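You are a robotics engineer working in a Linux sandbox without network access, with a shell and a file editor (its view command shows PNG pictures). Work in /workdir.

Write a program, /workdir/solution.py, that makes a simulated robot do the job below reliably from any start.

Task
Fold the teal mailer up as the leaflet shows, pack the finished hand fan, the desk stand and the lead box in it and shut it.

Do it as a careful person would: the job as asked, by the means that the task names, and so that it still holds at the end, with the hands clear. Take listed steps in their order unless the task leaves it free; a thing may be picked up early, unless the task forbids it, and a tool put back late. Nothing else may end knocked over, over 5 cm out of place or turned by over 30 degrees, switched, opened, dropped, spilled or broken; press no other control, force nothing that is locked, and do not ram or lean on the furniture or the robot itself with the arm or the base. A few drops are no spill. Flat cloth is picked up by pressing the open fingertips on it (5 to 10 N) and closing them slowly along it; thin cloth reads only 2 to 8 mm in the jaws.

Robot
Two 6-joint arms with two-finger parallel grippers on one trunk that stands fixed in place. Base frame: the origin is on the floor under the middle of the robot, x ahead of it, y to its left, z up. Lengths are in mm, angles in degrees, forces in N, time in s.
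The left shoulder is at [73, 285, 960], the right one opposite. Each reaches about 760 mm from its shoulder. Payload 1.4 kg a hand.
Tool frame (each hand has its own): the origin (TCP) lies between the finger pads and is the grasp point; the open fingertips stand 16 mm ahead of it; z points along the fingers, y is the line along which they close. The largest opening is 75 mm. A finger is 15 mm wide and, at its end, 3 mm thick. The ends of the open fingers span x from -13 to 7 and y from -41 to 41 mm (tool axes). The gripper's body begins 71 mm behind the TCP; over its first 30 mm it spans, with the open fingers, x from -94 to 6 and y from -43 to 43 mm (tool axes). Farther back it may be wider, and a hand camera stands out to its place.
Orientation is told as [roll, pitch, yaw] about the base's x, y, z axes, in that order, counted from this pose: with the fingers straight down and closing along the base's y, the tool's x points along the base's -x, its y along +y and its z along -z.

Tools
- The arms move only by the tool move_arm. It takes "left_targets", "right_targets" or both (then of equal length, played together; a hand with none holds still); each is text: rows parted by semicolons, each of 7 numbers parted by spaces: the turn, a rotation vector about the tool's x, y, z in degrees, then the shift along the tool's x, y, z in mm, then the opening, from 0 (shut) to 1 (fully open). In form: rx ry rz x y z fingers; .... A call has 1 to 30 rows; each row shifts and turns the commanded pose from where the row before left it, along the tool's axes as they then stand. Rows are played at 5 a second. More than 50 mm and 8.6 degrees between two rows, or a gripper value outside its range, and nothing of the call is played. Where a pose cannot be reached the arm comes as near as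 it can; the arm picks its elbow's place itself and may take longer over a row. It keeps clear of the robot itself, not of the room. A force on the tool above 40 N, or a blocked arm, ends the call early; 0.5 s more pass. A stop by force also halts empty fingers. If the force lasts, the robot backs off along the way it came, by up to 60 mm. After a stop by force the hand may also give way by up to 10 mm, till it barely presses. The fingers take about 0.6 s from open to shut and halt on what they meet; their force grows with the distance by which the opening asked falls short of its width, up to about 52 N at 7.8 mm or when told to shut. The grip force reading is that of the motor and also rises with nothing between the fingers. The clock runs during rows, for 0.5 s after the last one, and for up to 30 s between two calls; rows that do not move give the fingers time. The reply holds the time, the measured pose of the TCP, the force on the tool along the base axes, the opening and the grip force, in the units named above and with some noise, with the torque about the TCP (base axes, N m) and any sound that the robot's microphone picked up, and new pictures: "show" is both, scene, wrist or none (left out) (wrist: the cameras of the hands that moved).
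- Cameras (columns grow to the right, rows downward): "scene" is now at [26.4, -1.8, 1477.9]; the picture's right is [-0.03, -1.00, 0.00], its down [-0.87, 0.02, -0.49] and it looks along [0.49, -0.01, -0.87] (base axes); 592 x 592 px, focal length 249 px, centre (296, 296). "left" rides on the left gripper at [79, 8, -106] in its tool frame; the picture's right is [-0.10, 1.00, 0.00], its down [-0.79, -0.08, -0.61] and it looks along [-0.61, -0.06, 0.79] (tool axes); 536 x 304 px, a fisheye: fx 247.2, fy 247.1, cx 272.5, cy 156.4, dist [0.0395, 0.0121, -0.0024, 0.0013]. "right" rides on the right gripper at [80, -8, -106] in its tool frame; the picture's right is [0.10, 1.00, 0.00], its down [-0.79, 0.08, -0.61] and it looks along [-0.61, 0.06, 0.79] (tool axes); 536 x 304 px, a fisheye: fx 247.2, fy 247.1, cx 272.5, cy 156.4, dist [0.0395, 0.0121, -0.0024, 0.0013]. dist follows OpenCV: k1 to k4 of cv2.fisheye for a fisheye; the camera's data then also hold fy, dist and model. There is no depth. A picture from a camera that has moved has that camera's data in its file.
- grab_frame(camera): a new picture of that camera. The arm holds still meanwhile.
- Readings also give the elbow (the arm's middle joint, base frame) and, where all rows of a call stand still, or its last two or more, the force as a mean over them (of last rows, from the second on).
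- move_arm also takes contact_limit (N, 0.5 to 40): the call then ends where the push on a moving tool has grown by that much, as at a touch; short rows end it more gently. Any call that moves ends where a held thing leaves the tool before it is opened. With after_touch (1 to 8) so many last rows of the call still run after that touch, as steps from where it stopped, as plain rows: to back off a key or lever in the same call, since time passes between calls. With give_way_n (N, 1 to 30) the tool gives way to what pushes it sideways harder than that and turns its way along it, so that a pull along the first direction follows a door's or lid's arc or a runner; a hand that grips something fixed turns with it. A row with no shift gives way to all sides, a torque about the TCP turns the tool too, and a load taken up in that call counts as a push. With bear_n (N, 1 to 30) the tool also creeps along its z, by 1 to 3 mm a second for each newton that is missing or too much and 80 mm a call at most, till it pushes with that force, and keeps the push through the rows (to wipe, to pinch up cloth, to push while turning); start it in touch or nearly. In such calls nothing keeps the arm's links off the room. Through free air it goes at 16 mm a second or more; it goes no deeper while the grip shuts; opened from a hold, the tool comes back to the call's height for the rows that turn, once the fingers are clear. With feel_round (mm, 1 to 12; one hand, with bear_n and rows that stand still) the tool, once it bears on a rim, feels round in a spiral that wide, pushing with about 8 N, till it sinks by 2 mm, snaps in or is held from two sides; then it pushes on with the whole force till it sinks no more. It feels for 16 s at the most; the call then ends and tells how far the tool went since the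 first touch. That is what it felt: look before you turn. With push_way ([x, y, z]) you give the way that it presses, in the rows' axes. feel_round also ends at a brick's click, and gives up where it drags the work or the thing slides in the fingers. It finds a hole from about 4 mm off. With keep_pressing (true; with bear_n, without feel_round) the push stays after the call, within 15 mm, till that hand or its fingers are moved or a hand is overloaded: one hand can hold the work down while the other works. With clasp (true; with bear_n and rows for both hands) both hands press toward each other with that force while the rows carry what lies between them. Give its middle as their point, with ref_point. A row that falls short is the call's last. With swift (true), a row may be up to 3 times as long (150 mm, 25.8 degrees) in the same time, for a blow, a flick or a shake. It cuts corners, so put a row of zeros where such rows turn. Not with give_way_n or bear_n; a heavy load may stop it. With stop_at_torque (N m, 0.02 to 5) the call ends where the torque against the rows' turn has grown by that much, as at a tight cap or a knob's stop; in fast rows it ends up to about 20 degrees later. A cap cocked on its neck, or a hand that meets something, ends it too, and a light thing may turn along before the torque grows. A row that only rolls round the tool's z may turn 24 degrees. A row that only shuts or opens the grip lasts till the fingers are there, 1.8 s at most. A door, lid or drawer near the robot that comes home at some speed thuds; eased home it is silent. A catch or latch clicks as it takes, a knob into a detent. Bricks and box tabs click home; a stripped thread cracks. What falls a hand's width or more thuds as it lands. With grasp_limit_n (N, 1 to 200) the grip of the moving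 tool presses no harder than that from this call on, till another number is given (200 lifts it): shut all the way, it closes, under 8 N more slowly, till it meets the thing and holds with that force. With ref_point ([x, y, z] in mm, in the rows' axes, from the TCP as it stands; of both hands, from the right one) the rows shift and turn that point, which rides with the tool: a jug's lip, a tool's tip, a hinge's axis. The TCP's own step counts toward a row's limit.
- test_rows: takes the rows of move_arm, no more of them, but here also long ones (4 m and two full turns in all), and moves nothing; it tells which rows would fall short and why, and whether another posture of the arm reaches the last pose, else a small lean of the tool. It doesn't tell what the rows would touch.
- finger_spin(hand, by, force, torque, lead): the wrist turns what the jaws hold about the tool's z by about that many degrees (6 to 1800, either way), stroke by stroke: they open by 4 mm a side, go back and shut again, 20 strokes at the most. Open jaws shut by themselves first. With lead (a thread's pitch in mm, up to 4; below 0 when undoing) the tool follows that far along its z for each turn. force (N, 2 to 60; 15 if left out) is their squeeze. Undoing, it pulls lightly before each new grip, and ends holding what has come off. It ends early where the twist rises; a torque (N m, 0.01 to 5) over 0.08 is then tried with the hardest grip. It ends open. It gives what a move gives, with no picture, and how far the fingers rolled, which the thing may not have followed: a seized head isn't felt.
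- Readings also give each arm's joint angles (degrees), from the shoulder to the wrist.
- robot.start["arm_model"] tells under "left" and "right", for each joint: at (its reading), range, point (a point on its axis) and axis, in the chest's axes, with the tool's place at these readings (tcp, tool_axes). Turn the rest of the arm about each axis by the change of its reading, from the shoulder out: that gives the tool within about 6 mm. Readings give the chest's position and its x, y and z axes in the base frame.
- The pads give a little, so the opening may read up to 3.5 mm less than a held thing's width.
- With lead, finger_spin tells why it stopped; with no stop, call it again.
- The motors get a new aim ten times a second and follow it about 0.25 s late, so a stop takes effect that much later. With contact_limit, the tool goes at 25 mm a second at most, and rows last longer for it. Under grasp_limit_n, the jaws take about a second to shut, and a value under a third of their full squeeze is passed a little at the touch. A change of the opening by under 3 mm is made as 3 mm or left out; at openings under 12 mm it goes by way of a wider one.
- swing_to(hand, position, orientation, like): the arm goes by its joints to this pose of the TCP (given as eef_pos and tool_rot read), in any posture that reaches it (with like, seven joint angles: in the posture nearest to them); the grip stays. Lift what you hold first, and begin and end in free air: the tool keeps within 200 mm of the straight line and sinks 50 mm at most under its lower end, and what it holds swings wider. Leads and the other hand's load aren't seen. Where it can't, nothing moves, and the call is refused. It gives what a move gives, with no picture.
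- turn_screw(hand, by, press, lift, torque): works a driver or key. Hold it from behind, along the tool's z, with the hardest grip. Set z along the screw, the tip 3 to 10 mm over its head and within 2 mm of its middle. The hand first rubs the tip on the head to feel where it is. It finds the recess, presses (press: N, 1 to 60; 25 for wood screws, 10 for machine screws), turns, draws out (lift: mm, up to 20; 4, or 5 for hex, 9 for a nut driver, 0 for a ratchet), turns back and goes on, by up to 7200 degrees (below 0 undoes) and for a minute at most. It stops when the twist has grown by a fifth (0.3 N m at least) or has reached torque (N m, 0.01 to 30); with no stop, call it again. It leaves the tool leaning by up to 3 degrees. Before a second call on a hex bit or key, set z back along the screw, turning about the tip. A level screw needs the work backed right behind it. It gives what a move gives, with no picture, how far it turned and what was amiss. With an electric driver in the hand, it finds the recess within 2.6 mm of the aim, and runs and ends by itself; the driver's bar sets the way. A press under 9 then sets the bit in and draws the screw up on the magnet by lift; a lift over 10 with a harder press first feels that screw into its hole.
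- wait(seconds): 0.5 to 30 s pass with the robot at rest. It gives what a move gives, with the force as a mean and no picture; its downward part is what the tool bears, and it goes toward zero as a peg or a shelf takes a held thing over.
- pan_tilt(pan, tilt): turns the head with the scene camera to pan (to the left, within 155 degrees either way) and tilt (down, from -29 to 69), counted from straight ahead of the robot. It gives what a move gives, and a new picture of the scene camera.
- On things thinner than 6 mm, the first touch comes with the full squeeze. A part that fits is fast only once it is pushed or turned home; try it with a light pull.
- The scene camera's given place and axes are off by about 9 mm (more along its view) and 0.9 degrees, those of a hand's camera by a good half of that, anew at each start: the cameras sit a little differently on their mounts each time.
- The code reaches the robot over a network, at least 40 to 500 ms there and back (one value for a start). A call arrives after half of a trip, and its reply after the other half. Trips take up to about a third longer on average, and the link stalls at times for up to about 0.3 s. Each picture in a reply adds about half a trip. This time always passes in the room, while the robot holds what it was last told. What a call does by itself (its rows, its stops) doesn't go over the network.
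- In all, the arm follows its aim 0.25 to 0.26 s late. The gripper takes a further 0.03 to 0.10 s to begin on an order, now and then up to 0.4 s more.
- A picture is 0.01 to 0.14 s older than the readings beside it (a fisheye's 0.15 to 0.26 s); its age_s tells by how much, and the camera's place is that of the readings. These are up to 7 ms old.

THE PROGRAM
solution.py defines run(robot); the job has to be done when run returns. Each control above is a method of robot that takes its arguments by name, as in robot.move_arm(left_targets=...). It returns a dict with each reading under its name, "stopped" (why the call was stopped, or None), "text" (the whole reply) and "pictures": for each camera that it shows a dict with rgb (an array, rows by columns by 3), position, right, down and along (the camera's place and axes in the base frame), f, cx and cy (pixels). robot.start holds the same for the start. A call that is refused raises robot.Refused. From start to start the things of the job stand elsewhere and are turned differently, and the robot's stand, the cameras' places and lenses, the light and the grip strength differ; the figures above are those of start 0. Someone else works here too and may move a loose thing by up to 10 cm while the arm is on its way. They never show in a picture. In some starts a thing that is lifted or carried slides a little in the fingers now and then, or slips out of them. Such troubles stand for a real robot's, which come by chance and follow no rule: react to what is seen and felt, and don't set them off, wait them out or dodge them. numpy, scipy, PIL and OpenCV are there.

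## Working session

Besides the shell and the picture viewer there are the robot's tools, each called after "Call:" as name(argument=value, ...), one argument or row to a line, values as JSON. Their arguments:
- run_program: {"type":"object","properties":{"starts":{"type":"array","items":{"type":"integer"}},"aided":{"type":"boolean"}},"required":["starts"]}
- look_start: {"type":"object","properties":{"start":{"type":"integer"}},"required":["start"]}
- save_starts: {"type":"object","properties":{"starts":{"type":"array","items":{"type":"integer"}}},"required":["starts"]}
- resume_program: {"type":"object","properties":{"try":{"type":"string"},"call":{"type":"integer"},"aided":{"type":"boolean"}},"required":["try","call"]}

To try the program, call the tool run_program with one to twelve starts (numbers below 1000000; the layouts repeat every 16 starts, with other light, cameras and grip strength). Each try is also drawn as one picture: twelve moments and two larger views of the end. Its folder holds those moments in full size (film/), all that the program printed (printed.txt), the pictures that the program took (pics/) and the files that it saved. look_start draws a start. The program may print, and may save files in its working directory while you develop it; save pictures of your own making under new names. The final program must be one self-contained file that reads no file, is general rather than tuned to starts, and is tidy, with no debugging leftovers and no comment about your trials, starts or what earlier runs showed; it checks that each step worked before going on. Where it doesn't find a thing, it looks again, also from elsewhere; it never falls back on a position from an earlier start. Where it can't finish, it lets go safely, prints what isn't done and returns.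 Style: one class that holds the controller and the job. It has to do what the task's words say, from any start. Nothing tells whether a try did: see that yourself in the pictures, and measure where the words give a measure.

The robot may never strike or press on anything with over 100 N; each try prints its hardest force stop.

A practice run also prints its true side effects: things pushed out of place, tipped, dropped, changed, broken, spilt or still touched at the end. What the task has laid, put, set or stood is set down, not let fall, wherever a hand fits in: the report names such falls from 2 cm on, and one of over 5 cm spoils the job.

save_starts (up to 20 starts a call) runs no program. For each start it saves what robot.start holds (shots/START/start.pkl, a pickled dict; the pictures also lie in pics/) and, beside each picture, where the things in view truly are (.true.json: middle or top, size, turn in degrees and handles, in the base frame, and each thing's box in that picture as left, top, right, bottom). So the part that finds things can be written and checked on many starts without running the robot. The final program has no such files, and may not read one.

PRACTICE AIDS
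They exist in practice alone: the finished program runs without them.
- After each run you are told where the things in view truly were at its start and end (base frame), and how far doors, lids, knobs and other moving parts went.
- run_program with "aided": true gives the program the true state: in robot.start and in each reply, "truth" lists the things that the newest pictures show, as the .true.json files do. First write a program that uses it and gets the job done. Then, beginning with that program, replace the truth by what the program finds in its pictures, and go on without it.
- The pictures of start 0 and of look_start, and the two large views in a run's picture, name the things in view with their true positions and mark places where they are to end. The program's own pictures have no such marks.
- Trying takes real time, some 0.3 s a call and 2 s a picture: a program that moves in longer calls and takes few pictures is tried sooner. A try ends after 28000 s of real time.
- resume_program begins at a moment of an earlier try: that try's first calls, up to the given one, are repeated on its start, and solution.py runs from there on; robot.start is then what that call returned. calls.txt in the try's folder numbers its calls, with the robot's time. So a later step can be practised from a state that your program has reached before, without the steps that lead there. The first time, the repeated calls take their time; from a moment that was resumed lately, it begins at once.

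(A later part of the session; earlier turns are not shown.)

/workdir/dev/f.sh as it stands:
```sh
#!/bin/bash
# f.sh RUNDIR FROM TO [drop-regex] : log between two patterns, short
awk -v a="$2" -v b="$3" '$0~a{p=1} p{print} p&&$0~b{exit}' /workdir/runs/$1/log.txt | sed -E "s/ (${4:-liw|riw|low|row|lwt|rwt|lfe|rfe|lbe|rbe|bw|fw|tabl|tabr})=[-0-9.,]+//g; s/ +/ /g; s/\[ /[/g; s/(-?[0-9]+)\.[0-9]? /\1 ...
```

```bash
cd /workdir; cat dev/g5.py
```

```text
    # ------------------------------------------------------------------ shutting

    @staticmethod
    def on_lid(lid, point):
        """A point of the lid's frame (from its crease outward, left, inward) in the box frame."""
        return vec(64.5, 0, 66.5) + turn(Y, -90 - lid) @ point

    def hold_side_wall(self, hand):
        """Pinch a finished side wall from above."""
        lean = (0, 25, 0)
        for _ in range(3):
            self.go(hand, ((-55, 200, 130), lean, 0.4), step=35)
            if not self.locate():
                raise Failed('the box does not stand as it should')
            self.go(hand, ((-48, 112, 95), lean), step=30)
            self.go(hand, ((-40, 112, 72), lean), ((-30, 111, 40), lean), step=14)
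            if self.pinch(((-30, 110, 40), lean, 0), hand, widest=13):
                self.note_grip(hand, hinged=False)
                self.note_step('side wall', hand)
                return
            self.leave_side_wall(hand)
        raise Failed('the side wall was missed')

    def fold_flap(self, hand):
        """Pinch the tuck flap from its side and fold it in, while the lid leans back."""
        def way(lid, flap, opening=0.0, force=0.0, back=0.0):
            R = turn(Z, -8) @ turn(X, -90) @ DOWN
            point = vec(124.7, 0, 0) + turn(Y, -flap) @ (vec(24, 58, 0) - back * R[:, 2])
            return self.on_lid(lid, point), turn(Y, -90 - lid - flap) @ R, opening, force * vec(cosd(lid), 0, sind(lid))

        for _ in range(4):
            self.go(hand, ((45, 260, 215), (60, 10, 10), 0.7), step=35)
            self.locate(lid=5, flap=10)
            lid, flap = self.angles['lid'] + 0.5 * (self.angles['back'] - 90), self.angles['flap']
            if flap > 52:
                return
            flap *= flap > 15
            self.go(hand, way(lid, flap, 0.7, back=70), step=35)
            self.go(hand, way(lid, flap, 0.7), step=14)
            if self.pinch(way(lid, flap), hand):
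                self.note_step('flap', hand)
                self.go(hand, *[way(-a / 5.5, a, force=2 + a / 35) for a in np.linspace(flap, 118, 7)[1:]], step=14)
                self.call('wait', seconds=4)
                self.note_step('held', hand)
                self.go(hand, way(-8, 90, force=2), way(0, 68), step=16)
                lid, flap, self.angles['flap'] = 0, 64, 67
            self.go(hand, *[way(lid, flap, 0.45, back=back) for back in (0, 0, 0, 75)], step=16)
        raise Failed('the tuck flap does not stay folded')

    def at_wing(self, wing, turned, opening=0.0, force=0.0, back=0.0, off=0.0):
        """The waypoint of a hand whose outer finger lies on a wing of the upright lid."""
        R, T = turn(X, turned) @ turn(Z, -15) @ turn(X, -90) @ DOWN, turn(Y, -91)
        point = vec(80, 101.7, 0) + turn(X, wing) @ vec(0, 24, -1.5 - off) - back * R[:, 2]
        return self.on_lid(1, point), T @ R, opening, force * T @ turn(X, wing) @ Z - Z * (opening < 0.5), (0, 37.5 * opening + 1, 16)

    def fold_wings(self):
        """Fold both wings in a pinch, and push them on past square with the outer fingers."""
        def as_seen(opening, back=0.0, off=21.0):
            return {hand: [self.way(hand, *way(wing, max(wing, 9), opening, back=back, off=off))]
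                    for hand in HANDS for wing in [min(self.angles[hand + '_wing'], 70)]}

        way = self.at_wing
        for far in (112, 118, 124, None):
            self.both(((0, 270, 170), (45, 10, 20), 0.6), step=35)
            self.locate(left_wing=12, right_wing=12, lid=6)
            wings = self.angles['left_wing'], self.angles['right_wing']
            if min(wings) > (58 if far else 50):
                return
            if not far:
                raise Failed('the wings do not stay folded')
            self.move(**as_seen(0.6, 60), step=35)
            self.move(**as_seen(0.6), step=14)
            self.move(**{hand: points * 4 for hand, points in as_seen(0, off=0).items()}, grasp_limit_n=200)
            self.two('wings')
            self.both(*[way(a, a, force=a / 50) for a in np.linspace(np.clip(max(wings), 5, 70), 76, 6)[1:]], step=14)
            self.both(*[way(76 + (far - 76) * t, 76, 0.1 + 0.3 * t, 3 + 2.5 * t) for t in np.linspace(0, 1, 5)], step=10)
            self.two('pushed')
            self.settle(*HANDS, within=3, tries=2, most=5)
            self.call('wait', seconds=3)
            self.two('held')
            self.both(way(76, 66, 0.5, off=8), way(62, 54, 0.6, off=21, back=55), step=14)
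            self.angles.update(left_wing=60, right_wing=60)

    def astride(self, lid, wing, width=55, force=0.0, press=0.0, out=0.0, lean=15):
        """The waypoint of a hand that has one finger on a wing and the other on the back of the lid."""
        R = turn(X, -lean) @ turn(Z, -45) @ np.column_stack([X, Z, -Y])
        point = vec(88, 101.7 + out, 0) + turn(X, wing) @ vec(0, 35, -1.5)
        T = turn(Y, -90 - lid)
        return self.on_lid(lid, point), T @ R, width / 75, T @ vec(0, -force, press), (5, width / 2 + 1, 16)

    def tuck_wings(self):
        """Hold both wings in and draw the lid down; tells whether they are caught inside the side walls."""
        way = self.astride
        self.both(way(2, 65, out=45), step=30)
        self.both(way(2, 65, force=1), way(2, 80, force=3), way(2, 98, force=5, lean=18), step=8)
        self.two('in')
        self.both(way(8, 98, 42, 5, 1, lean=20), way(20, 98, 40, 5, 2, lean=22), step=8)
        self.two('20')
        self.both(way(32, 98, 40, 5, 2, lean=25), way(42, 98, 40, 5, 2.5, lean=25), step=8)
        self.two('42')
        self.both(way(56, 110, 40, 2, 2, lean=25), way(66, 110, 40, 2, 2.5, lean=25), step=8)
        self.call('wait', seconds=3)
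        self.two('66')
        self.both(way(50, 100, 52, lean=25), way(42, 70, 55, out=35, lean=25), step=12)
        self.both(((-10, 230, 190), (20, 10, 80), 0.8), step=30)
        self.angles.update(left_wing=86, right_wing=86, lid=30)
        self.origin = self.to_base((-20, 0, 0))
        self.locate(left_wing=8, right_wing=8, lid=10, flap=10)
        return self.angles['lid'] > 18

    def look_from_side(self):
        """Fit the angles of lid and flap to a picture from the left hand, which sees them edge on."""
        self.go('left', ((-10, 215, 115), (20, 5, 85), 1), ((-10, 215, 115), (20, 5, 85)), step=30)
        scene, side, place = self.shot('scene'), self.shot('left'), (self.origin, self.yaw)
        for lid, flap in ((self.angles['lid'], self.angles['flap']), (35, 68), (68, 100), (90, 90)):
            self.origin, self.yaw = place
            self.angles.update(lid=lid, flap=flap)
            if self.locate(scene) and self.locate(side, lid=12, flap=10):
                return
        raise Failed('the lid does not stand as it should')

    def on_flap(self, lid, along, width, force=0.0, press=0.0):
        """The waypoint of the left hand with one finger on the tuck flap and the other on the back of the lid."""
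        push = turn(Y, -90 - lid) @ (-force * unit((along, 0, 18)) + press * Z)
        return self.way('left', self.on_lid(lid, vec(along, 0, 36)), (12, max(lid - 45, 21 - lid / 2), 90), width / 75, push,
                        (0, -width / 2 - 1, 16))

    def on_top(self, lid, rake, width, press=0.0, off=0.0):
        """The waypoint of the left hand with its rear finger on the lid, and leaning by the rake from square to it."""
        return self.way('left', self.on_lid(lid, vec(70, 0, -2 - off)), (12, lid - 90 + rake, 90), width / 75,
                        turn(Y, -90 - lid) @ (press * Z), (0, width / 2 + 1, 16))

    def tuck_flap(self):
        """Bend the flap in till it passes the front wall, while the other hand backs the box, and press the lid home."""
        def backstop(force):
            return self.way('right', (73, 6, 40), lean, 0, (-force, 0, 0))

        def found():
            x, _, z = self.where('left', (0, -27, 16)) - self.on_lid(0, (0, 0, 0))
            return math.hypot(x, z), math.degrees(math.atan2(-x, z)) - 19

        way, lean, start = self.on_flap, (48, -4, 25), self.angles['lid'] - 6
        behind = [self.way('right', point, lean, 0) for point in ((90, 170, 110), (100, 18, 48))]
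        above = self.way('left', (-20, 130, 210), (20, 10, 90), 0.72)
        self.move(left=[above, way(start - 12, 152, 54)], right=behind, step=30)
        self.move(left=[way(start, 152, 54), way(max(start + 8, 42), 150, 54, press=1)], right=[backstop(0), backstop(0.5)], step=9)
        self.note_step('A', 'left')
        start = max(start + 8, 43)
        self.move(left=[way(start, 130, 54, 2, 1), way(start + 2, 106, 52, 5, 1.5)], right=[backstop(1.5), backstop(2.5)], step=8)
        for lid in np.linspace(start + 4, 72, 5):
            self.origin = self.to_base((np.clip(self.where('right')[0] - 73, -4, 4), 0, 0))
            self.move(left=[way(lid, 106, 52, 6.5, 2)], step=8)
            self.settle('left', within=4, most=7)
            self.note_step(f'{lid:.0f} {np.round(found())} {self.where("right")} {self.trim["left"]}', 'left', (0, -27, 16))
        radius, lid = found()
        self.trim['left'] = np.zeros(6)
        if radius < 121 and lid > 65:
            self.move(left=[self.on_top(73, 30, 58, 2.5), self.on_top(75, 12, 72, 3)], right=[backstop(0)], step=8)
            self.note_step('turned', 'left', (0, 37, 16))
            self.move(left=[self.on_top(82, 3, 75, 4), self.on_top(90, -5, 75, 7)], step=8)
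            self.call('wait', seconds=5)
            self.note_step('pressed', 'left', (0, 38, 16))
            self.move(left=[self.on_top(90, -5, 75), self.on_top(90, -5, 75, off=45)], step=10)
            self.angles.update(lid=88, flap=90)
        else:
            self.move(left=[way(lid - 10, 110, 52, 4), way(45, 150, 56), way(25, 155, 60)], right=[backstop(0)], step=10)
            self.angles.update(lid=38, flap=70)
        self.move(left=[above], right=behind[::-1], step=25)
        self.note_step('off', 'left')

    def shut_lid(self):
        """Tuck the flap in, till the lid is seen to stay down."""
        for _ in range(4):
            self.look_from_side()
            self.note_step('side view', 'left')
            if self.angles['lid'] > 84:
                return
            if self.angles['lid'] > 64:
                self.press_lid()
            elif self.angles['flap'] > 50:
                self.tuck_flap()
        raise Failed('the lid does not stay shut')

    def press_lid(self):
        """Press home a lid whose flap is already behind the front wall."""
        lean = (15, 0, 30)
        self.go('left', ((-30, 120, 150), lean, 0), ((-30, 10, 140), lean), step=25)
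        self.go('left', ((-25, 0, 110), lean), ((-30, 0, 68), lean, 0, (0, 0, -3)), ((-30, 0, 68), lean, 0, (0, 0, -9)), step=8)
        self.call('wait', seconds=5)
        self.go('left', ((-30, 0, 100), lean), ((-30, 150, 150), lean), step=20)
        self.angles.update(lid=88, flap=90)
```

```bash
cd /workdir; for s in 6 8 13 14 15 9 10 11; do echo "== $s"; W=200 dev/f.sh 084_start$s "MARK flap" "MARK (wings in|end)" | grep -vE "^ +items|grip says" | head -14; done
```

```text
== 6
== MARK flap call 442 t 707.1
 locate[444] d= [-0 1 ] 0 q 0.67 0.04 left_wing=2+3 right_wing=-0+1 lid=1+3
[448 718s] wings: l [61 124 147] e=[-1 -1 1 ] F=[-1 -1 1] o=2 | box 436 -23 1 0 lwing=8 rwing=9 tf=66 
 r [62 -124 144] e=[-2 1 -2 ] F=[-2 2 0] o=2.1
[451 724s] pushed: l [39 99 140] e=[-0 5 -5] F=[-1 5 1] o=30 | box 432 -24 1 0 lwing=86 rwing=97 tf=66 
 r [38 -98 138] e=[-2 -4 -7] F=[-0 -5 1] o=30.1
[455 730s] held: l [39 64 159] e=[-1 -29 13] F=[-0 0 -1] o=30 | box 441 -78 9 0 lwing=58 rwing=70 tf=66 
 r [40 -63 164] e=[0 30 18] F=[0 0 -2] o=29.7
 locate[458] d= [0 -1] 0 q 0.65 0.03 left_wing=35+4 right_wing=70+5 lid=-0+5
[462 743s] wings: l [47 126 137] e=[-1 4 -8] F=[-2 1 2] o=2 | box 442 -79 9 0 lwing=41 rwing=71 tf=66 
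 r [43 -110 153 ] e=[2 0 6] F=[-1 -0 1] o=2.1
[465 748s] pushed: l [38 91 137] e=[-3 0 -8] F=[-1 4 0 ] o=30 | box 447 -88 11 0 lwing=92 l=-3 rwing=137 tf=66 
 r [43 -78 155] e=[2 12 9] F=[-2 -3 1] o=30.1
[469 754s] held: l [40 81 158 ] e=[-0 -10 11] F=[1 -2 -1] o=30 | box 458 -125 12 0 lwing=55 rwing=74 tf=66 
== 8
== MARK flap call 436 t 629.4
 locate[438] d= [1 -1] -0 q 0.65 0.05 left_wing=0+3 right_wing=0+3 lid=2+4
[442 640s] wings: l [63 123 145] e=[-0 -1 -1] F=[-2 -1 1] o=2 | box 437 -19 2 0 lwing=9 rwing=8 tf=67 
 r [61 -124 144] e=[-1 1 -2] F=[-3 2 1 ] o=2.1
[445 645s] pushed: l [40 98 139] e=[0 4 -6] F=[-1 5 0] o=30 | box 434 -18 1 0 lwing=97 rwing=93 tf=67 
 r [40 -99 138] e=[-0 -5 -7] F=[-1 -6 1 ] o=30.1
[449 650s] held: l [37 65 164] e=[-2 -28 18] F=[1 -1 -2] o=30 | box 432 35 -4 0 lwing=71 rwing=60 tf=65 
 r [36 -64 159] e=[-4 29 13] F=[-0 -0 -0] o=29.9
 locate[452] d= [1 -1 ] -0 q 0.65 0.04 left_wing=71+3 right_wing=37+7 lid=-1+5
[456 662s] wings: l [41 111 146] e=[0 0 0] F=[-2 1 3] o=2 | box 434 32 -4 0 lwing=70 rwing=44 tf=65 
 r [49 -119 148] e=[2 1 2] F=[-2 -0 2] o=2.1
[459 667s] pushed: l [38 80 142] e=[-2 -11 -3] F=[-1 3 1] o=30 | box 437 50 -7 0 lwing=140 rwing=88 tf=65 
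 r [40 -87 138] e=[-1 4 -7] F=[-1 -4 -0] o=29.7
[463 672s] held: l [39 86 146] e=[-1 -5 0] F=[1 -1 -1] o=30 | box 441 75 -10 0 lwing=74 rwing=60 tf=65 
== 13
== MARK flap call 409 t 671.5
 locate[411] d= [3 -2] 0 q 0.62 0.06 left_wing=-1+3 right_wing=2+0 lid=2+3
[415 682s] wings: l [63 123 146] e=[-0 -2 0] F=[-1 -1 1 ] o=2 | box 437 -18 2 0 lwing=8 rwing=8 tf=67 
 r [62 -124 144] e=[-1 1 -1] F=[-2 2 0] o=2.0
[418 688s] pushed: l [42 104 141] e=[2 9 -5 ] F=[-1 7 1] o=30 | box 431 -20 2 0 lwing=83 rwing=94 tf=67 
 r [39 -100 140] e=[-0 -6 -5] F=[-1 -6 0] o=30.1
[422 694s] held: l [33 64 154] e=[-6 -29 8] F=[1 -1 -1] o=29 | box 433 -78 11 0 lwing=57 rwing=70 tf=62 
 r [37 -63 160] e=[-2 31 14] F=[-0 0 -1] o=29.7
 locate[425] d= [3 -3] -0 q 0 0.05 left_wing=33+5 right_wing=70+5 lid=-1+6
[429 708s] wings: l [51 122 143] e=[1 1 -2] F=[-1 1 1 ] o=2 | box 435 -72 12 0 lwing=38 rwing=71 tf=61 
 r [42 -110 151] e=[1 0 5] F=[-2 0 2] o=2.2
[432 713s] pushed: l [42 95 140] e=[1 3 -5] F=[-0 4 -0] o=30 | box 445 -94 18 0 lwing=72 l=-2 rwing=146 tf=61 
 r [41 -79 151] e=[0 12 5] F=[-2 -2 0] o=29.7
[436 719s] held: l [39 79 155] e=[-1 -12 9] F=[1 -2 -1] o=30 | box 449 -119 20 0 lwing=52 rwing=75 tf=61 
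== 14
== MARK flap call 434 t 659.4
 locate[436] d= [2 0] 0 q 0.63 0.05 left_wing=-0+1 right_wing=-0-2 lid=0+3
[440 670s] wings: l [61 122 144] e=[-3 -3 -2] F=[-1 -1 1] o=2 | box 432 -23 2 0 lwing=8 rwing=8 tf=66 
 r [63 -123 143] e=[-2 1 -3] F=[-3 2 0] o=2.1
[443 676s] pushed: l [39 100 138] e=[-1 6 -8 ] F=[-2 7 2] o=30 | box 424 -23 1 0 lwing=83 rwing=82 tf=66 
 r [41 -102 138] e=[0 -8 -7] F=[-1 -7 0] o=30.8
[447 682s] held: l [38 62 161] e=[-1 -31 15] F=[-0 0 -2] o=29 | box 425 34 -8 0 lwing=72 rwing=55 tf=64 
 r [35 -62 156] e=[-4 31 10] F=[1 -0 -1] o=30.3
 locate[450] d= [2 1] 0 q 0.62 0.04 left_wing=72+3 right_wing=33+8 lid=-1+5
[454 694s] wings: l [42 110 148] e=[1 -0 2] F=[-3 0 2] o=2 | box 426 30 -9 0 lwing=71 rwing=42 tf=63 
 r [51 -119 149] e=[2 1 3] F=[-1 -2 -0] o=2.1
[457 698s] pushed: l [38 79 143] e=[-2 -12 -2] F=[-2 3 1] o=29 | box 431 46 -12 0 lwing=142 rwing=74 tf=63 
 r [41 -93 140] e=[0 -1 -5] F=[-0 -4 0] o=29.8
[461 704s] held: l [42 88 152] e=[1 -3 6] F=[2 -1 -1] o=29 | box 435 76 -17 0 lwing=76 rwing=54 tf=63 
== 15
== MARK flap call 436 t 700.3
 locate[438] d= [1 0] 0 q 0.64 0.05 left_wing=-3+3 right_wing=-1+1 lid=1+4
[442 712s] wings: l [66 124 145] e=[1 -1 -0] F=[-2 -2 1] o=1 | box 431 -22 0 0 lwing=10 rwing=6 tf=67 
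 r [62 -123 143] e=[-2 2 -2] F=[-2 2 1] o=1.9
[445 717s] pushed: l [40 99 140] e=[0 5 -5] F=[-0 6 1] o=30 | box 423 -17 -1 0 lwing=105 rwing=78 tf=67 
 r [37 -101 139] e=[-2 -7 -6] F=[-1 -6 1] o=30.3
[449 723s] held: l [37 64 164] e=[-3 -29 18] F=[1 -1 -1] o=29 | box 424 36 -9 0 lwing=71 rwing=51 tf=66 
 r [39 -64 159] e=[-1 29 13] F=[-0 0 -1] o=30.0
 locate[452] d= [1 1] 0 q 0.64 0.04 left_wing=71+3 right_wing=30+5 lid=-1+6
[456 737s] wings: l [38 112 138] e=[-3 1 -7] F=[-3 0 1] o=2 | box 425 32 -10 0 lwing=70 rwing=36 tf=64 
 r [50 -122 150] e=[0 -0 4] F=[-2 -0 3] o=2.2
[459 742s] pushed: l [41 83 146] e=[0 -8 0] F=[-0 2 0] o=30 | box 432 52 -15 0 lwing=144 rwing=72 tf=64 
 r [38 -94 141] e=[-2 -2 -4] F=[-0 -5 0] o=30.0
[463 748s] held: l [43 83 155] e=[2 -8 9] F=[2 -0 -1] o=29 | box 439 77 -19 0 lwing=76 rwing=54 tf=64 
== 9
== MARK flap call 459 t 840.3
 locate[461] d= [0 0] -0 q 0.65 0.05 left_wing=-0+3 right_wing=0+2 lid=-0+4
[465 852s] wings: l [60 122 146] e=[-3 -3 0] F=[-2 -0 2] o=2 | box 429 -14 4 0 lwing=8 rwing=8 tf=66 
 r [61 -124 141] e=[-2 1 -4] F=[-3 2 0] o=2.1
[468 859s] pushed: l [40 101 142] e=[-0 7 -4 ] F=[-2 8 1] o=30 | box 425 -13 3 0 lwing=88 rwing=86 tf=66 
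 r [40 -104 139] e=[0 -10 -6] F=[-1 -7 1] o=30.4
[472 866s] held: l [41 96 146] e=[1 2 0] F=[-0 6 -2] o=30 | box 437 -17 751 4 6 lwing=126 l=-4 rwing=122 tf=66 
 r [42 -96 148] e=[2 -1 2] F=[-0 -6 -2] o=30.4
 locate[475] d= [0 -0] 0 q 0.65 0.05 left_wing=73+5 right_wing=71+5 lid=-3+3
== MARK wings call 475 t 872.2
[478 882s] in: l [22 91 152] e=[-5 -10 3 ] F=[-3 2 -0] o=55 | box 444 -16 5 0 lwing=110 rwing=113 tf=66 
 r [25 -90 149] e=[-2 11 0 ] F=[-5 -1 -0] o=55.4
[480 884s] 20: l [-11 90 141 ] e=[-15 -11 6] F=[2 1 0] o=39 | box 423 -18 6 0 lwing=119 l=10 rwing=122 tf=66 
 r [-8 -87 138] e=[-12 13 3] F=[3 -2 2 ] o=39.8
== 10
== MARK flap call 507 t 719.3
 locate[509] d= [1 -1] -0 q 0.65 0.05 left_wing=-1+2 right_wing=2+1 lid=1+3
[513 729s] wings: l [63 124 144] e=[-0 -1 -1] F=[-2 -1 0] o=2 | box 433 -13 3 0 lwing=9 rwing=8 tf=67 
 r [62 -123 143] e=[-1 2 -3] F=[-2 1 0] o=2.1
[516 734s] pushed: l [41 101 140] e=[1 7 -5] F=[-1 6 1 ] o=30 | box 429 -12 2 0 lwing=93 rwing=86 tf=67 
 r [39 -100 141] e=[-1 -6 -4] F=[-1 -6 1] o=30.2
[520 740s] held: l [36 64 160] e=[-3 -30 14] F=[0 -0 -2] o=29 | box 439 36 5 0 lwing=69 rwing=72 tf=67 
 r [41 -65 158] e=[1 28 12] F=[-0 -1 -1] o=29.6
 locate[523] d= [1 -1] -0 q 0.64 0.05 left_wing=69+4 right_wing=55+5 lid=-0+4
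== MARK wings call 523 t 745.1
[526 753s] in: l [23 92 151] e=[-4 -9 1] F=[-3 2 -0] o=54 | box 439 36 5 0 lwing=109 rwing=111 tf=67 
 r [22 -88 152] e=[-5 13 2] F=[-5 -1 -0] o=54.7
[528 756s] 20: l [-3 91 137] e=[-7 -10 3] F=[2 1 0] o=38 | box 415 35 2 0 lwing=116 l=9 rwing=118 tf=67 
 r [-10 -87 139] e=[-14 13 4] F=[3 -1 0] o=40.8
== 11
== MARK flap call 540 t 856.5
 locate[542] d= [1 -0 ] -0 q 0.65 0.05 left_wing=0+2 right_wing=2+1 lid=1+3
[546 867s] wings: l [65 122 150] e=[1 -3 3] F=[-2 -1 0] o=2 | box 437 -21 0 0 lwing=10 rwing=7 tf=68 
 r [60 -124 145 ] e=[-2 1 -1] F=[-2 1 0] o=2.0
[549 874s] pushed: l [46 98 144] e=[6 4 -2 ] F=[-1 6 1] o=30 | box 437 -25 0 0 lwing=82 l=2 rwing=115 tf=67 
 r [38 -96 141] e=[-1 -2 -4] F=[-0 -6 1] o=29.8
[553 880s] held: l [39 95 144] e=[-0 1 -1] F=[2 4 -2] o=30 | box 438 -27 746 2 4 lwing=106 rwing=130 tf=67 
 r [39 -95 141] e=[-0 -1 -5 ] F=[1 -2 -1] o=30.0
 locate[556] d= [1 0 ] -0 q 0.63 0.04 left_wing=58+4 right_wing=76+4 lid=-1+4
== MARK wings call 556 t 885.7
[559 894s] in: l [28 91 155 ] e=[0 -9 5] F=[-5 1 -0] o=54 | box 436 -42 5 0 lwing=103 rwing=130 tf=67 
 r [24 -91 151] e=[-3 10 1] F=[4 -2 0] o=55.2
[561 897s] 20: l [-4 89 142] e=[-8 -12 8] F=[3 0 1] o=39 | box 425 -45 4 0 lwing=106 l=10 rwing=130 tf=67 
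 r [-6 -87 141] e=[-10 14 7] F=[3 -2 2] o=39.6
```

```bash
cd /workdir; cat dev/g0.py; cat dev/g1.py
```

```text
"""Fold the teal mailer, pack the fan, the desk stand and the lead box in it, and shut it.

Lengths are in mm and angles in degrees.  The box frame has its origin on the table under the
middle of the mailer's floor, x toward the lid, y to the left and z up.
"""
import contextlib
import itertools
import math
import re

import cv2
import numpy as np
from scipy.ndimage import map_coordinates
from scipy.spatial.transform import Rotation

HANDS = ('left', 'right')
SIDE = {'left': 1, 'right': -1}
OTHER = {'left': 'right', 'right': 'left'}
X, Y, Z = np.eye(3)
TIP, OUTER_TIP = (0, 0, 16), (0, 37.5, 16)                   # spots of the left tool
HAND_CORNERS = np.array([(-95, -45, -50), (-95, 45, -50), (105, 0, -106), (-73, 0, -150)])
BODY = (860, 875), (168, 105)                                # how far ahead the robot's trunk ends, by height
DOWN = np.diag([-1.0, 1.0, -1.0])
CHEST = np.array([60, 0, 960.0])
TABLE = 740.0
CARD = 3.0
FRONT_CREASE = np.array([-64, 0, 1.5])

JOINT_RANGE = np.array([[-148, 173], [-88, 118], [2, 175], [-88, 88], [2, 178], [-118, 118]], float)
STIFFNESS = np.radians([75, 75, 75, 14, 12, 10])            # N m per degree
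FRICTION = np.array([[0.27, 0.2, 0.15, 1.1, 0.75, 0.9],      # degrees that a moving joint trails,
                     [0, 0.26, 0.32, 1.0, 0, 0]])           # and how that grows with its load
SAG = np.array([0, 0.17, -0.09, 0.75, 0.6, 1.9])            # of the links below their motors, degrees per N m
PLAY = np.array([0.48, 0.1, 0.12, 0.52, 0.5, 0.71])          # the share of a motor's lag that its link adds

# One half of the flat blank's outline, from the thumb notch round to the middle of the tuck flap.
OUTLINE = [(-128.3, 10), (-128.3, 109.8), (-125.8, 109.8), (-125.8, 144), (-112, 170), (-70, 170),
           (-65.5, 170), (-65.5, 179.5), (-61.5, 179.5), (-59, 249), (59, 249), (61.5, 179.5),
           (65.5, 179.5), (65.5, 170), (70, 170), (112, 170), (125.8, 144), (125.8, 109.8),
           (129, 109.8), (129, 101.7), (133, 101.7), (137.5, 116), (147, 131), (165, 147.5),
           (185, 158), (228, 158), (249, 101.7), (253.7, 101.7), (253.7, 98), (297, 98), (308, 93),
           (312, 83), (312, 0)]
BLANK = np.array(OUTLINE + [(x, -y) for x, y in OUTLINE[-2::-1]], float)

FAN, STAND, LEAD_BOX = 'hand fan', 'desk stand', 'lead box'
TAKER = {FAN: 'left', STAND: 'right', LEAD_BOX: 'right'}
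WIDTH = {FAN: 42, STAND: 36, LEAD_BOX: 36}                   # where they are held
SQUEEZE = {FAN: 35, STAND: 18, LEAD_BOX: 18}
BERTH = {FAN: (-17, 0), STAND: (42, 47), LEAD_BOX: (42, -47)}    # their places in the box
LIFT = 42                                                    # how high they are carried over the table

CELL = 4.0                                                   # of the maps of the table
GROUND = np.stack(np.broadcast_arrays(np.arange(-60, 980, CELL)[:, None], np.arange(-700, 700, CELL), TABLE), -1)


class Failed(Exception):
    """A step of the job could not be done."""


def vec(*values):
    return np.array(values, float)


def unit(v):
    return np.asarray(v, float) / np.linalg.norm(v)


def turn(axis, degrees):
    return Rotation.from_rotvec(unit(axis) * math.radians(degrees)).as_matrix()


def from_rotvec(degrees):
    return Rotation.from_rotvec(np.radians(degrees)).as_matrix()


def to_rotvec(matrix):
    return np.degrees(Rotation.from_matrix(matrix).as_rotvec())


def sind(degrees):
    return math.sin(math.radians(degrees))


def cosd(degrees):
    return math.cos(math.radians(degrees))


def between(a, b, share):
    """The pose that lies this share of the way from one pose (place, axes) to another."""
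    return a[0] + share * (b[0] - a[0]), a[1] @ from_rotvec(share * to_rotvec(a[1].T @ b[1]))


def apart(a, b):
    """The distance and the angle between two poses."""
    return vec(np.linalg.norm(b[0] - a[0]), np.linalg.norm(to_rotvec(a[1].T @ b[1])))


def off_trunk(p, R):
    """How far a hand at this pose is in front of the robot's trunk."""
    x, _, z = (p + HAND_CORNERS @ R.T).T
    return (x - np.interp(z, *BODY)).min()


def as_rows(path):
    """The text of the rows that lead through poses (place, axes, opening) from the first one on."""
    steps = ((*to_rotvec(a[1].T @ b[1]), *(b[0] - a[0]) @ a[1], b[2]) for a, b in zip(path, path[1:]))
    return '; '.join(' '.join(f'{value:.3f}' for value in step) for step in steps)


def leaning(out, near=0.0, yaw=0.0):
    """The left tool's axes when it leans outward and toward the robot, with its camera turned outward."""
    return from_rotvec(vec(-out, -near, 0)) @ turn(Z, -yaw) @ DOWN


def forward(hand, q):
    """The TCP's place and axes at these six joint angles, and the Jacobian there (m, rad)."""
    s = SIDE[hand]
    points = np.array([[60, 0, 960], [80, 0, 960], [80, 0, 1224], [325, 0, 1284], [399, 0, 1284],
                       [399, 0, 1284]], float) + 300 * s * Y
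    axes = np.array([-s * Z, Y, Y, Y, s * Z, -s * X])
    turns = from_rotvec(axes * (q - vec(0, 0, 90, 0, 90, 0))[:, None])
    R, p = np.eye(3), np.zeros(3)
    for i in range(6):
        shift = points[i] - turns[i] @ points[i]
        points[i], axes[i] = R @ points[i] + p, R @ axes[i]
        p, R = R @ shift + p, R @ turns[i]
    p = R @ vec(565.3, 300 * s, 1240) + p
    return p, R @ np.column_stack([-Z, Y, X]), np.vstack([np.cross(axes, p - points).T / 1000, axes.T])


def inverse(hand, p, R):
    """The six joint angles for a pose of the TCP, or None where it is out of reach."""
    s = SIDE[hand]
    wrist = p - 166.3 * R[:, 2] - 44 * R[:, 0] - vec(60, 300 * s, 960)
    yaw = math.atan2(wrist[1], wrist[0])
    ahead, across = vec(math.cos(yaw), math.sin(yaw), 0), vec(-math.sin(yaw), math.cos(yaw), 0)
    pitch = math.atan2(-R[2, 2], R[:, 2] @ ahead)
    link = ahead * math.cos(pitch) - Z * math.sin(pitch)
    reach, height = (wrist - 74 * link) @ ahead - 20, (wrist - 74 * link)[2]
    upper, fore, span = 264.0, math.hypot(245, 60), math.hypot(reach, height)
    if not upper - fore < span < upper + fore:
        return None
    lift = math.atan2(height, reach) + math.acos((upper ** 2 + span ** 2 - fore ** 2) / (2 * upper * span))
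    slope = math.atan2(height - upper * math.sin(lift), reach - upper * math.cos(lift)) - math.atan2(60, 245)
    level = np.cross(across, link)
    roll = math.atan2(R[:, 0] @ np.cross(R[:, 2], level), R[:, 0] @ level)
    swing = math.asin(np.clip(R[:, 2] @ across, -1, 1))
    bend = (pitch + slope + math.pi) % (2 * math.pi) - math.pi
    return np.degrees([-s * yaw, math.pi / 2 - lift, lift - slope, bend, math.pi / 2 + s * swing, -s * roll])


def slack(hand, p, R):
    """How many degrees the nearest joint is from the end of its range at a pose."""
    q = inverse(hand, p, R)
    if q is None:
        return -99.0
    return float(min((q - JOINT_RANGE[:, 0]).min(), (JOINT_RANGE[:, 1] - q).min(), q[2] - 22))


def within_reach(hand, p, R):
    """This pose, or the nearest one that the arm reaches by leaning the tool about its fingertips."""
    across = np.cross(Z, p - vec(60, 300 * SIDE[hand], 0))
    for lean in sorted(range(-40, 41, 2), key=abs):
        leaned = turn(across, lean) @ R
        place = p + 16 * (R - leaned)[:, 2]
        if slack(hand, place, leaned) > 3:
            return place, leaned
    raise Failed(f'the {hand} hand cannot reach {np.round(p)}')


def project(picture, place, axes, points):
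    """Pixels of points for a camera at this place, with these axes (right, down, along)."""
    d = (points - place) @ axes
    if 'dist' not in picture:
        return d[..., :2] / np.maximum(d[..., 2:], 1.0) * picture['f'] + vec(picture['cx'], picture['cy'])
    r = np.hypot(d[..., 0], d[..., 1]) + 1e-9
    t = np.arctan2(r, d[..., 2])
    bent = t * np.polyval([*picture['dist'][::-1], 1], np.minimum(t, 1.5) ** 2)
    return d[..., :2] * (bent / r)[..., None] * vec(picture['f'], picture['fy']) + vec(picture['cx'], picture['cy'])


def sample(image, pixels):
    return map_coordinates(image, [pixels[..., 1] - 0.5, pixels[..., 0] - 0.5], order=1, cval=np.nan)


def colours(picture):
    """How teal, how bright and how blue each pixel is."""
    r, g, b = np.moveaxis(cv2.GaussianBlur(picture['rgb'].astype(np.float32), (0, 0), 0.7), -1, 0)
    return (g - r) / (g + r + 20), (r + g + b) / 3, (b - g) / (b + g + 20)


def camera_axes(picture):
    u, _, v = np.linalg.svd(np.column_stack([picture['right'], picture['down'], picture['along']]))
    return u @ v


def along_polygon(corners, spacing):
    """Points along a polygon's longer sides, and the sides' directions there."""
    points, ways = [], []
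    for a, b in zip(corners[:-1], corners[1:]):
        count = int(np.linalg.norm(b - a) / spacing - 0.4)
        points += [a + (b - a) * (i + 0.5) / count for i in range(count)]
        ways += [unit(b - a)] * max(count, 0)
    return np.array(points), np.array(ways)


def prism(outline, low=0.0, high=CARD):
    return np.array([(x, y, z) for z in (low, high) for x, y in outline], float)


def block(x0, x1, y0, y1, low=0.0, high=CARD):
    return prism([(x0, y0), (x1, y0), (x1, y1), (x0, y1)], low, high)


def panel_list():
    """Each panel's name, the panel that it hangs on, a point of its crease, the crease's axis and its shape."""
    flap = [(253.7, 98), (297, 98), (308, 93), (312, 83)]
    ear = prism([(67, 109.8), (125.8, 109.8), (125.8, 144), (112, 170), (67, 170)])
    wing = prism([(133, 101.7), (137.5, 116), (147, 131), (165, 147.5), (185, 158), (228, 158), (249, 101.7)])
    panels = [('floor', None, (64, 0), Y, block(-64, 64, -113.3, 113.3)),
              ('front', 'floor', (-64, 0), Y, block(-128.3, -64, -109.8, 109.8)),
              ('back', 'floor', (64, 0), -Y, block(64, 129, -109.8, 109.8)),
              ('lid', 'back', (129, 0), -Y, block(129, 253.7, -101.7, 101.7)),
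              ('flap', 'lid', (253.7, 0), -Y, prism(flap + [(x, -y) for x, y in flap[::-1]]))]
    for hand, s in SIDE.items():
        panels += [(f'{hand}_{name}', parent, (0, s * y), s * X, shape * (1, s, 1)) for name, parent, y, shape in (
            ('front_ear', 'front', 109.8, ear * (-1, 1, 1)), ('back_ear', 'back', 109.8, ear),
            ('outer', 'floor', 113.3, block(-65.5, 65.5, 113.3, 178.3)),
            ('top', hand + '_outer', 178.3, block(-61.5, 61.5, 178.3, 185)),
            ('inner', hand + '_top', 185, block(-60, 60, 185, 249)), ('wing', 'lid', 101.7, wing))]
    return panels


PANELS = panel_list()

# The things as convex solids; the fan's x points to the end of its handle.
SHAPES = {FAN: [prism([(35 * cosd(a) - 52.5, 35 * sind(a)) for a in range(0, 360, 30)], 0, 44)]
          + [block(x, x + 36, -21, 21, 0, 28) for x in (-20.5, 15.5, 51.5)],
          STAND: [block(-34, 34, -19, 19), block(-25, 25, -18, 18, 0, 26)],
          LEAD_BOX: [block(-37.5, 37.5, -18, 18, 0, 22)]}


def folded(angles):
    """The mailer's panels in the box frame; the floor's angle tips it about the back wall's crease."""
    frames, solids = {None: (np.zeros(3), np.eye(3))}, []
    turns = from_rotvec([axis * angles.get(name, 0.0) for name, _, _, axis, _ in PANELS])
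    for (name, parent, crease, _, shape), T in zip(PANELS, turns):
        (p, R), crease = frames[parent], vec(*crease, CARD / 2)
        p, R = frames[name] = p + R @ (crease - T @ crease), R @ T
        solids.append(shape @ R.T + p)
    return solids


def placed(solids, place, axes):
    return [solid @ axes.T + place for solid in solids]


def paint(outlines, shape):
    """A mask of the convex hulls of these sets of (column, row) points."""
    mask = np.zeros(shape, np.uint8)
    for outline in outlines:
        points = np.round((np.clip(outline, -3000, 3000) - 0.5) * 16).astype(np.int32)
        cv2.fillConvexPoly(mask, cv2.convexHull(points), 1, shift=4)
    return mask


def grown(mask, cells):
    """A mask widened by so many cells, or narrowed where that is below zero."""
    disc = cv2.getStructuringElement(cv2.MORPH_ELLIPSE, (2 * abs(round(cells)) + 1,) * 2)
    return (cv2.dilate if cells > 0 else cv2.erode)(mask.astype(np.uint8), disc) > 0


def footprint(solids):
    """The cells of the table's map that lie under these solids."""
    return paint([(solid - GROUND[0, 0])[:, 1::-1] / CELL + 0.5 for solid in solids], GROUND.shape[:2]) > 0


def stencil(solids, yaw):
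    """The footprint of solids round the origin, as a kernel for the table's map."""
    half = int(max(np.abs(solid[:, :2]).max() for solid in solids) * 1.42 / CELL) + 6
    outlines = [solid[:, 1::-1] / CELL + half + 0.5 for solid in placed(solids, 0, turn(Z, yaw))]
    return paint(outlines, (2 * half + 1,) * 2).astype(np.float32)


def best_match(ground, solids, yaws):
    """The score, place and yaw at which solids best cover what is marked on a map, and nothing round it is."""
    best = (-1.0,)
    for yaw in yaws:
        shape = stencil(solids, yaw)
        score = cv2.filter2D(ground.astype(np.float32), -1, (1.5 * shape - 0.5 * grown(shape, 4)) / shape.sum(),
                             borderType=cv2.BORDER_CONSTANT)
        best = max(best, (score.max(), score.argmax(), yaw))
    return best[0], GROUND.reshape(-1, 3)[best[1]].copy(), float(best[2])


def fit_shape(picture, colour, solids, guess, spread, ignore=None):
    """The parameters at which solids(parameters) cover what has this colour in a picture.

    Also gives the share of the shape that shows in that colour, and the share that is belied.
    """
    fine, coarse = (3, 1) if picture['name'] == 'scene' else (1, 2)
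    share, known = picture[colour]
    pixels = project(picture, *picture['view'], np.vstack(solids(guess)))
    size = np.array(known.shape[::-1])
    low = np.clip(pixels.min(0) - 28 * coarse, 0, size - 8).astype(int)
    count = np.maximum((np.minimum(pixels.max(0) + 28 * coarse, size) - low) // coarse, 4).astype(int)
    window = np.s_[low[1]:low[1] + count[1] * coarse, low[0]:low[0] + count[0] * coarse]

    def shrunk(image):
        return cv2.resize(image.astype(np.float32), tuple(count), interpolation=cv2.INTER_AREA)

    def drawn(x):
        parts = solids(x)
        points = (project(picture, *picture['view'], np.vstack(parts)) - low) * fine
        return shrunk(paint(np.split(points, np.cumsum([len(p) for p in parts[:-1]])), count[::-1] * coarse * fine))

    share, known = shrunk(share[window]), shrunk((known if ignore is None else known & ~ignore)[window])
    x = guess
    for blur in (8, 8, 6, 6, 4, 4, 3, 2, 1.5, 1, 1):
        def misses(image):
            return cv2.GaussianBlur(image * known, (0, 0), blur)[::int(blur), ::int(blur)].ravel() * int(blur)

        now, steps = drawn(x), np.diag(spread * (0.06 + 0.03 * blur))
        slope = np.array([misses(drawn(x + step) - drawn(x - step)) for step in steps]) / (0.12 + 0.06 * blur)
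        change = np.linalg.solve(slope @ slope.T + 2 * np.eye(len(x)), slope @ misses(share - now) + 2 * (guess - x) / spread)
        x = x + spread * change / max(1.0, np.abs(change).max())
    now = drawn(x)
    near = grown(now > 0.5, 6)
< truncated lines 329-464 >
... of reach.*?\(row (\d+):.*?short by ([\d.]+) mm and ([\d.]+)', reply['text'])
            ended = re.findall(r'stopped in row (\d+)', reply['text']) or [row for _, row, _, _ in short]
            last = min([last] + [first + max(int(row), 1) for row in ended])
            for hand, path in paths.items():
                self.command[hand] = path[last][:2]
            for hand, _, *missing in short:
                row = apart(paths[hand][last - 1], paths[hand][last]) * (1, 3)
                share = vec(*missing) * (1, 3) @ row / (row @ row + 1e-6)
                self.command[hand] = between(paths[hand][last], paths[hand][last - 1], min(share, 1))
                self.goal[hand] = self.pose(hand)
            if reply['stopped']:
                self.resume(aims)
            if reply['stopped'] or short:
                break
        return reply, numbers[last - 1]

    def resume(self, moved):
        """After a stop, the robot commands the measured poses; a hand that holds the work presses again."""
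        self.command = {hand: self.read_pose(hand) for hand in HANDS}
        for hand in HANDS:
            if hand in moved:
                self.goal[hand] = self.pose(hand)
                self.push[hand], self.trim[hand], self.heading[hand] = np.zeros(3), np.zeros(6), np.zeros(6)
            elif self.push[hand].any():
                push = self.push[hand]
                self.play({hand: [self.aim(hand, *self.goal[hand], self.opening[hand], push * t) for t in (0.3, 0.7, 1)]})

    def settle(self, *hands, within=1.5, tries=3, most=2.0):
        """Take out what is left of the joints' lag; a wrist joint is led by so many degrees at the most."""
        for _ in range(tries):
            late = [hand for hand in hands if apart(self.pose(hand), self.goal[hand])[0] > within]
            if not late:
                return
            for hand in late:
                lag = self.joints_for(hand, *self.goal[hand]) - self.read_joints(hand)
                far = np.abs(lag) > vec(0.08, 0.08, 0.1, 0.2, 0.2, 0.4)
                onward = far & (lag * self.heading[hand] > 0.9 * np.abs(lag))
                limit = vec(2, 2, 2, most, most, most)
                self.trim[hand] = np.clip(self.trim[hand] + np.where(onward, lag, 0), -limit, limit)
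                self.heading[hand] = np.where(far, np.sign(lag), self.heading[hand])
            self.move(**{hand: [()] for hand in late})

    # ------------------------------------------------------------------ frames

    def axes(self):
        return turn(Z, self.yaw)

    def to_base(self, point):
        return self.origin + np.asarray(point, float) @ self.axes().T

    def to_box(self, point):
        return (point - self.origin) @ self.axes()

    def at(self, point, R, opening=None, push=(0, 0, 0), spot=(0, 0, 16)):
        """The waypoint that puts a spot of the tool at a point of the box frame."""
        R = self.axes() @ R
        return self.to_base(point) - R @ vec(*spot), R, opening, self.axes() @ vec(*push)

    def where(self, hand, spot=(0, 0, 16)):
        p, R = self.pose(hand)
        return self.to_box(p + R @ vec(*spot))

    # ------------------------------------------------------------------ the cameras

    def shot(self, camera, reply=None):
        """A picture, with the camera's calibrated place and axes added to it."""
        reply = reply or self.call('grab_frame', camera=camera)
        picture = dict(reply['pictures'][camera], name=camera)
        picture['teal'], picture['bright'], picture['blue'] = colours(picture)
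        place, axes = vec(*picture['position']), camera_axes(picture)
        if camera == 'scene':
            picture['view'] = self.head or (place, axes)
        else:
            (p, R), q = self.read_pose(camera), self.read_joints(camera)
            told = None if self.push[camera].any() else inverse(camera, *self.command[camera])
            picture['lag'] = self.trail(camera, q) if told is None else np.clip(told - q, -2.4, 2.4)
            picture['joints'], picture['mount'] = q, (R.T @ (place - p), R.T @ axes)
            picture['view'] = self.hand_view(picture, self.error[camera])
        if camera in self.table_colour:
            self.classify(picture)
        return picture

    def hand_view(self, picture, error):
        p, R = self.true_pose(picture['name'], picture['joints'], error, picture['lag'])
        return p + R @ (picture['mount'][0] + error[10:13]), R @ from_rotvec(error[13:]) @ picture['mount'][1]

    def find_blank(self, picture):
        """Place the flat blank by laying its shape over the teal on the table."""
        teal = self.ground_map(picture, (picture['teal'] > 0.12) & (picture['blue'] < 0.09))
        score, self.origin, self.yaw = best_match(teal, folded({}), range(-70, 71, 2))
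        return score > 0.7

    def fit_blank(self, picture):
        """The camera's place and axes in the box frame, from the flat blank's outline.

        Also gives the weight matrix of that estimate; None where too little of the outline shows.
        """
        points, ways = along_polygon(np.c_[BLANK, np.full(len(BLANK), CARD)], 6)
        outward = np.cross(Z, ways)
        place, axes = self.to_box(picture['view'][0]), self.axes().T @ picture['view'][1]
        spread = vec(20, 20, 20, 5, 5, 5) if picture['name'] != 'scene' else vec(15, 15, 15, 2, 2, 2)

        def pixels(x, p):
            return project(picture, place + x[:3], from_rotvec(x[3:]) @ axes, p)

        x = np.zeros(6)
        for reach in (30, 25, 20, 12, 8, 5, 4, 3) if picture['name'] != 'scene' else (8, 5, 3, 3):
            uv = pixels(x, points)
            normal = (pixels(x, points + ways) - uv)[:, ::-1] * vec(1, -1)
            normal /= np.linalg.norm(normal, axis=1)[:, None]
            normal *= np.sign(np.sum(normal * (pixels(x, points + outward) - uv), 1))[:, None]
            s = np.arange(-reach - 3, reach + 3.1, 0.5)
            line = uv[:, None] + s[None, :, None] * normal[:, None]
            teal, bright = sample(picture['teal'], line), sample(picture['bright'], line)
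            border = (teal[:, :-12] > 0.13) & (teal[:, 12:] < 0.04) & (bright[:, 12:] > 0.9 * bright[:, :-12])
            drop = np.nan_to_num(np.where(border, teal[:, 4:-8] - teal[:, 8:-4], 0))
            drop *= np.exp(-0.5 * (s[6:-6] / reach) ** 2)
            good = drop.max(1) > 0.03
            if good.sum() < 40:
                return None
            first = drop.argmax(1)[good]
            across = np.take_along_axis(teal[good], first[:, None] + np.arange(13), 1)
            share = np.clip((across - across[:, -1:]) / (across[:, :1] - across[:, -1:]), 0, 1).sum(1)
            found = uv[good] + (s[first] + 0.5 * share - 0.25)[:, None] * normal[good]
            prior = (reach / 3 / spread) ** 2
            for _ in range(4):
                miss = np.array([np.sum((pixels(x + 0.01 * d, points[good]) - found) * normal[good], 1)
                                 for d in np.vstack([np.zeros(6), np.eye(6)])])
                slope, weight = (miss[1:] - miss[0]) / 0.01, 1 / (1 + (4 * miss[0] / reach) ** 2)
                information = (slope * weight) @ slope.T + np.diag(prior)
                x = x - np.linalg.solve(information, slope @ (weight * miss[0]) + prior * x)
        if np.median(np.abs(miss[0])) > 0.8:
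            return None
        return place + x[:3], from_rotvec(x[3:]) @ axes, information

    @staticmethod
    def find_fingertips(pictures):
        """The pixels of the two open fingertips: the ends of what is dark in all of the pictures."""
        green = np.percentile([p['rgb'][..., 1] for p in pictures], 70, axis=0).astype(np.float32)
        green = cv2.resize(cv2.GaussianBlur(green, (0, 0), 0.6), None, fx=4, fy=4, interpolation=cv2.INTER_CUBIC)
        tips = []
        for sign in (-1, 1):
            u, v = np.round(4 * project(pictures[0], *pictures[0]['mount'], vec(7, 39 * sign, 16))).astype(int)
            window = green[v - 100:v + 200, u - 130:u + 130]
            dark = window < (np.percentile(window, 3) + np.percentile(window, 65)) / 2
            _, labels = cv2.connectedComponents(dark.astype(np.uint8))
            finger = np.bincount(labels[-1][labels[-1] > 0], minlength=1).argmax()
            rows, columns = np.nonzero((labels == finger) & dark)
            if not len(rows) or rows.min() == 0:
                return None
            tips.append(vec(columns[rows < rows.min() + 6].mean() + 0.5 + u - 130, rows.min() + v - 100) / 4)
        return np.array(tips)

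    def solve_calibration(self, sights, tips):
        """Fit both arms' misreadings, their cameras' mounts and the blank's place to the sights."""
        spread = vec(0.7, 0.4, 0.4, 3, 1.6, 1.8, 1.6, 1.6, 1.6, 0.35, 4, 4.5, 5, 0.5, 0.4, 0.4)
        usual = vec(0, 0.16, 0.06, 0.96, 0, 0, -0.7, 0, -1.4, -1, 0, 0, 0, 0, 0, 0)
        weights = []
        for picture, fit in sights:
            loose = np.diag(vec(7, 7, 8, 0.7, 0.7, 0.7) ** 2)
            if picture['name'] != 'scene':
                J = forward(picture['name'], picture['joints'])[2]
                lever = np.cross(J[3:].T, (picture['view'][0] - forward(picture['name'], picture['joints'])[0]) / 1000).T
                J = np.vstack([self.axes().T @ (J[:3] + lever) * 17.45, self.axes().T @ J[3:]]) * vec(.05, .07, .06, .35, .22, .25)
                loose = J @ J.T + np.diag(vec(0.4, 0.4, 0.4, 0.05, 0.05, 0.05) ** 2)
            weights.append(np.linalg.cholesky(np.linalg.inv(np.linalg.inv(fit[2]) + loose)).T)

        def misses(x):
            errors = {'left': x[:16], 'right': x[16:32]}
            origin, axes = vec(x[32], x[33], TABLE), turn(Z, x[34])
            out = []
            for (picture, fit), weight in zip(sights, weights):
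                hand = picture['name']
                place, view = picture['view'] if hand == 'scene' else self.hand_view(picture, errors[hand])
                out.append(weight @ np.r_[(place - origin) @ axes - fit[0], to_rotvec(axes.T @ view @ fit[1].T)])
            for hand, error in errors.items():
                home = forward(hand, inverse(hand, vec(350, 320 * SIDE[hand], 850), DOWN))[2][:3] * 17.45
                out.append((error - usual + np.r_[np.zeros(6), home @ error[:6], np.zeros(7)]) / spread)
                if tips[hand] is not None:
                    picture = next(p for p, _ in sights if p['name'] == hand)
                    place, view = picture['mount'][0] + error[10:13], from_rotvec(error[13:]) @ picture['mount'][1]
                    out.append((project(picture, place, view, np.array([[7, -39, 16], [7, 39, 16]])) - tips[hand]).ravel() / 0.5)
            return np.concatenate(out)

        x = np.r_[self.error['left'], self.error['right'], self.origin[:2], self.yaw]
        for _ in range(4):
            miss = misses(x)
            slope = np.array([misses(x + 0.01 * d) - miss for d in np.eye(len(x))]) / 0.01
            trust = 1 / (1 + (miss / 4) ** 2) if _ > 0 else 1
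            x = x - np.linalg.solve((slope * trust) @ slope.T, slope @ (trust * miss))
        self.error = {'left': x[:16], 'right': x[16:32]}
        self.origin, self.yaw = vec(x[32], x[33], TABLE), x[34]
        return misses(x)

    @staticmethod
    def round_blank(picture, fit):
        """The colours of the table just outside the flat blank."""
        points, ways = along_polygon(np.c_[BLANK, np.zeros(len(BLANK))], 10)
        pixels = project(picture, *fit[:2], points + 22 * np.cross(Z, ways))
        found = np.nan_to_num([sample(layer.astype(float), pixels) for layer in np.moveaxis(picture['rgb'], -1, 0)]).T
        return found[(found[:, 0] > 1.05 * found[:, 2]) & (found[:, 0] > 70)]

    def park(self, *hands):
        self.move(**{hand: [(vec(240, 430 * SIDE[hand], 960), DOWN, 1.0, np.zeros(3))] for hand in hands}, step=45)

    def view_poses(self, hand, count=8):
        """Poses, as unlike each other as can be, from which a hand's camera sees most of the flat blank."""
        picture, mirror, poses = self.shot(hand), vec(1, SIDE[hand], 1), []
        outline = self.to_base(along_polygon(np.c_[BLANK, np.zeros(len(BLANK))], 12)[0])
        for x, y, *lean in itertools.product((350, 440, 530), (40, 220), (0, 30, 60), (-15, 10, 35), (-30, 20, 70)):
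            R = leaning(*lean) * mirror * mirror[:, None]
            p = vec(x, y, TABLE + 125) * mirror
            pixels = project(picture, p + R @ picture['mount'][0], R @ picture['mount'][1], outline)
            if (slack(hand, p, R) > 12 and ((p + HAND_CORNERS @ R.T).min(0) > (215, -999, TABLE + 80)).all()
                    and ((pixels > 10) & (pixels < (526, 294))).all(1).mean() > 0.5):
                poses.append((inverse(hand, p, R) * (2, 2, 1.5, 1, 1, 0.6), p, R))
        chosen = poses[len(poses) // 2:][:1]
        while len(chosen) < min(count, len(poses)):
            chosen.append(max(poses, key=lambda pose: min(np.linalg.norm(pose[0] - other[0]) for other in chosen)))
        return [pose[1:] for pose in sorted(chosen, key=lambda pose: pose[0][5])]

    def sight_blank(self):
        """A scene picture that shows the flat blank, and the camera's place as it follows from the blank's outline."""
        self.head = None
        for pan, tilt in ((0, 58), (0, 66), (20, 55), (-20, 55)):
            picture = self.shot('scene', self.call('pan_tilt', pan=pan, tilt=tilt))
            fit = self.find_blank(picture) and self.fit_blank(picture)
            if fit:
                return picture, fit
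        raise Failed('the mailer was not found')

    def calibrate(self):
        """Use the flat blank as the target that calibrates the arms and all three cameras.

        Tells whether it has lain still meanwhile.
        """
        sights, tips = [self.sight_blank()], {}
        for hand in HANDS:
            pictures = []
            for p, R in self.view_poses(hand):
                self.travel(hand, (p, R, 1.0), (p, R), step=45)
                pictures.append(self.shot(hand))
            self.rise(hand)
            self.park(hand)
            tips[hand] = self.find_fingertips(pictures)
            fits = [(picture, fit) for picture in pictures for fit in [self.fit_blank(picture)] if fit]
            if len(fits) < 2:
                return False
            sights += fits
        miss = self.solve_calibration(sights, tips)
        self.head = self.to_base(sights[0][1][0]), self.axes() @ sights[0][1][1]
        self.goal = {hand: self.pose(hand) for hand in HANDS}
        for camera in ('scene', *HANDS):
            self.table_colour[camera] = np.median(np.vstack([self.round_blank(*s) for s in sights if s[0]['name'] == camera]), 0)
        self.debug('calibrated', ''.join(p['name'][0] for p, _ in sights), np.round(np.std(miss), 2), np.round(np.abs(miss).max(), 2), self.origin, self.yaw)
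        again = self.fit_blank(self.shot('scene'))
        self.debug('again', again and apart(again, sights[0][1]))
        return bool(again) and apart(again, sights[0][1])[0] < 14
```

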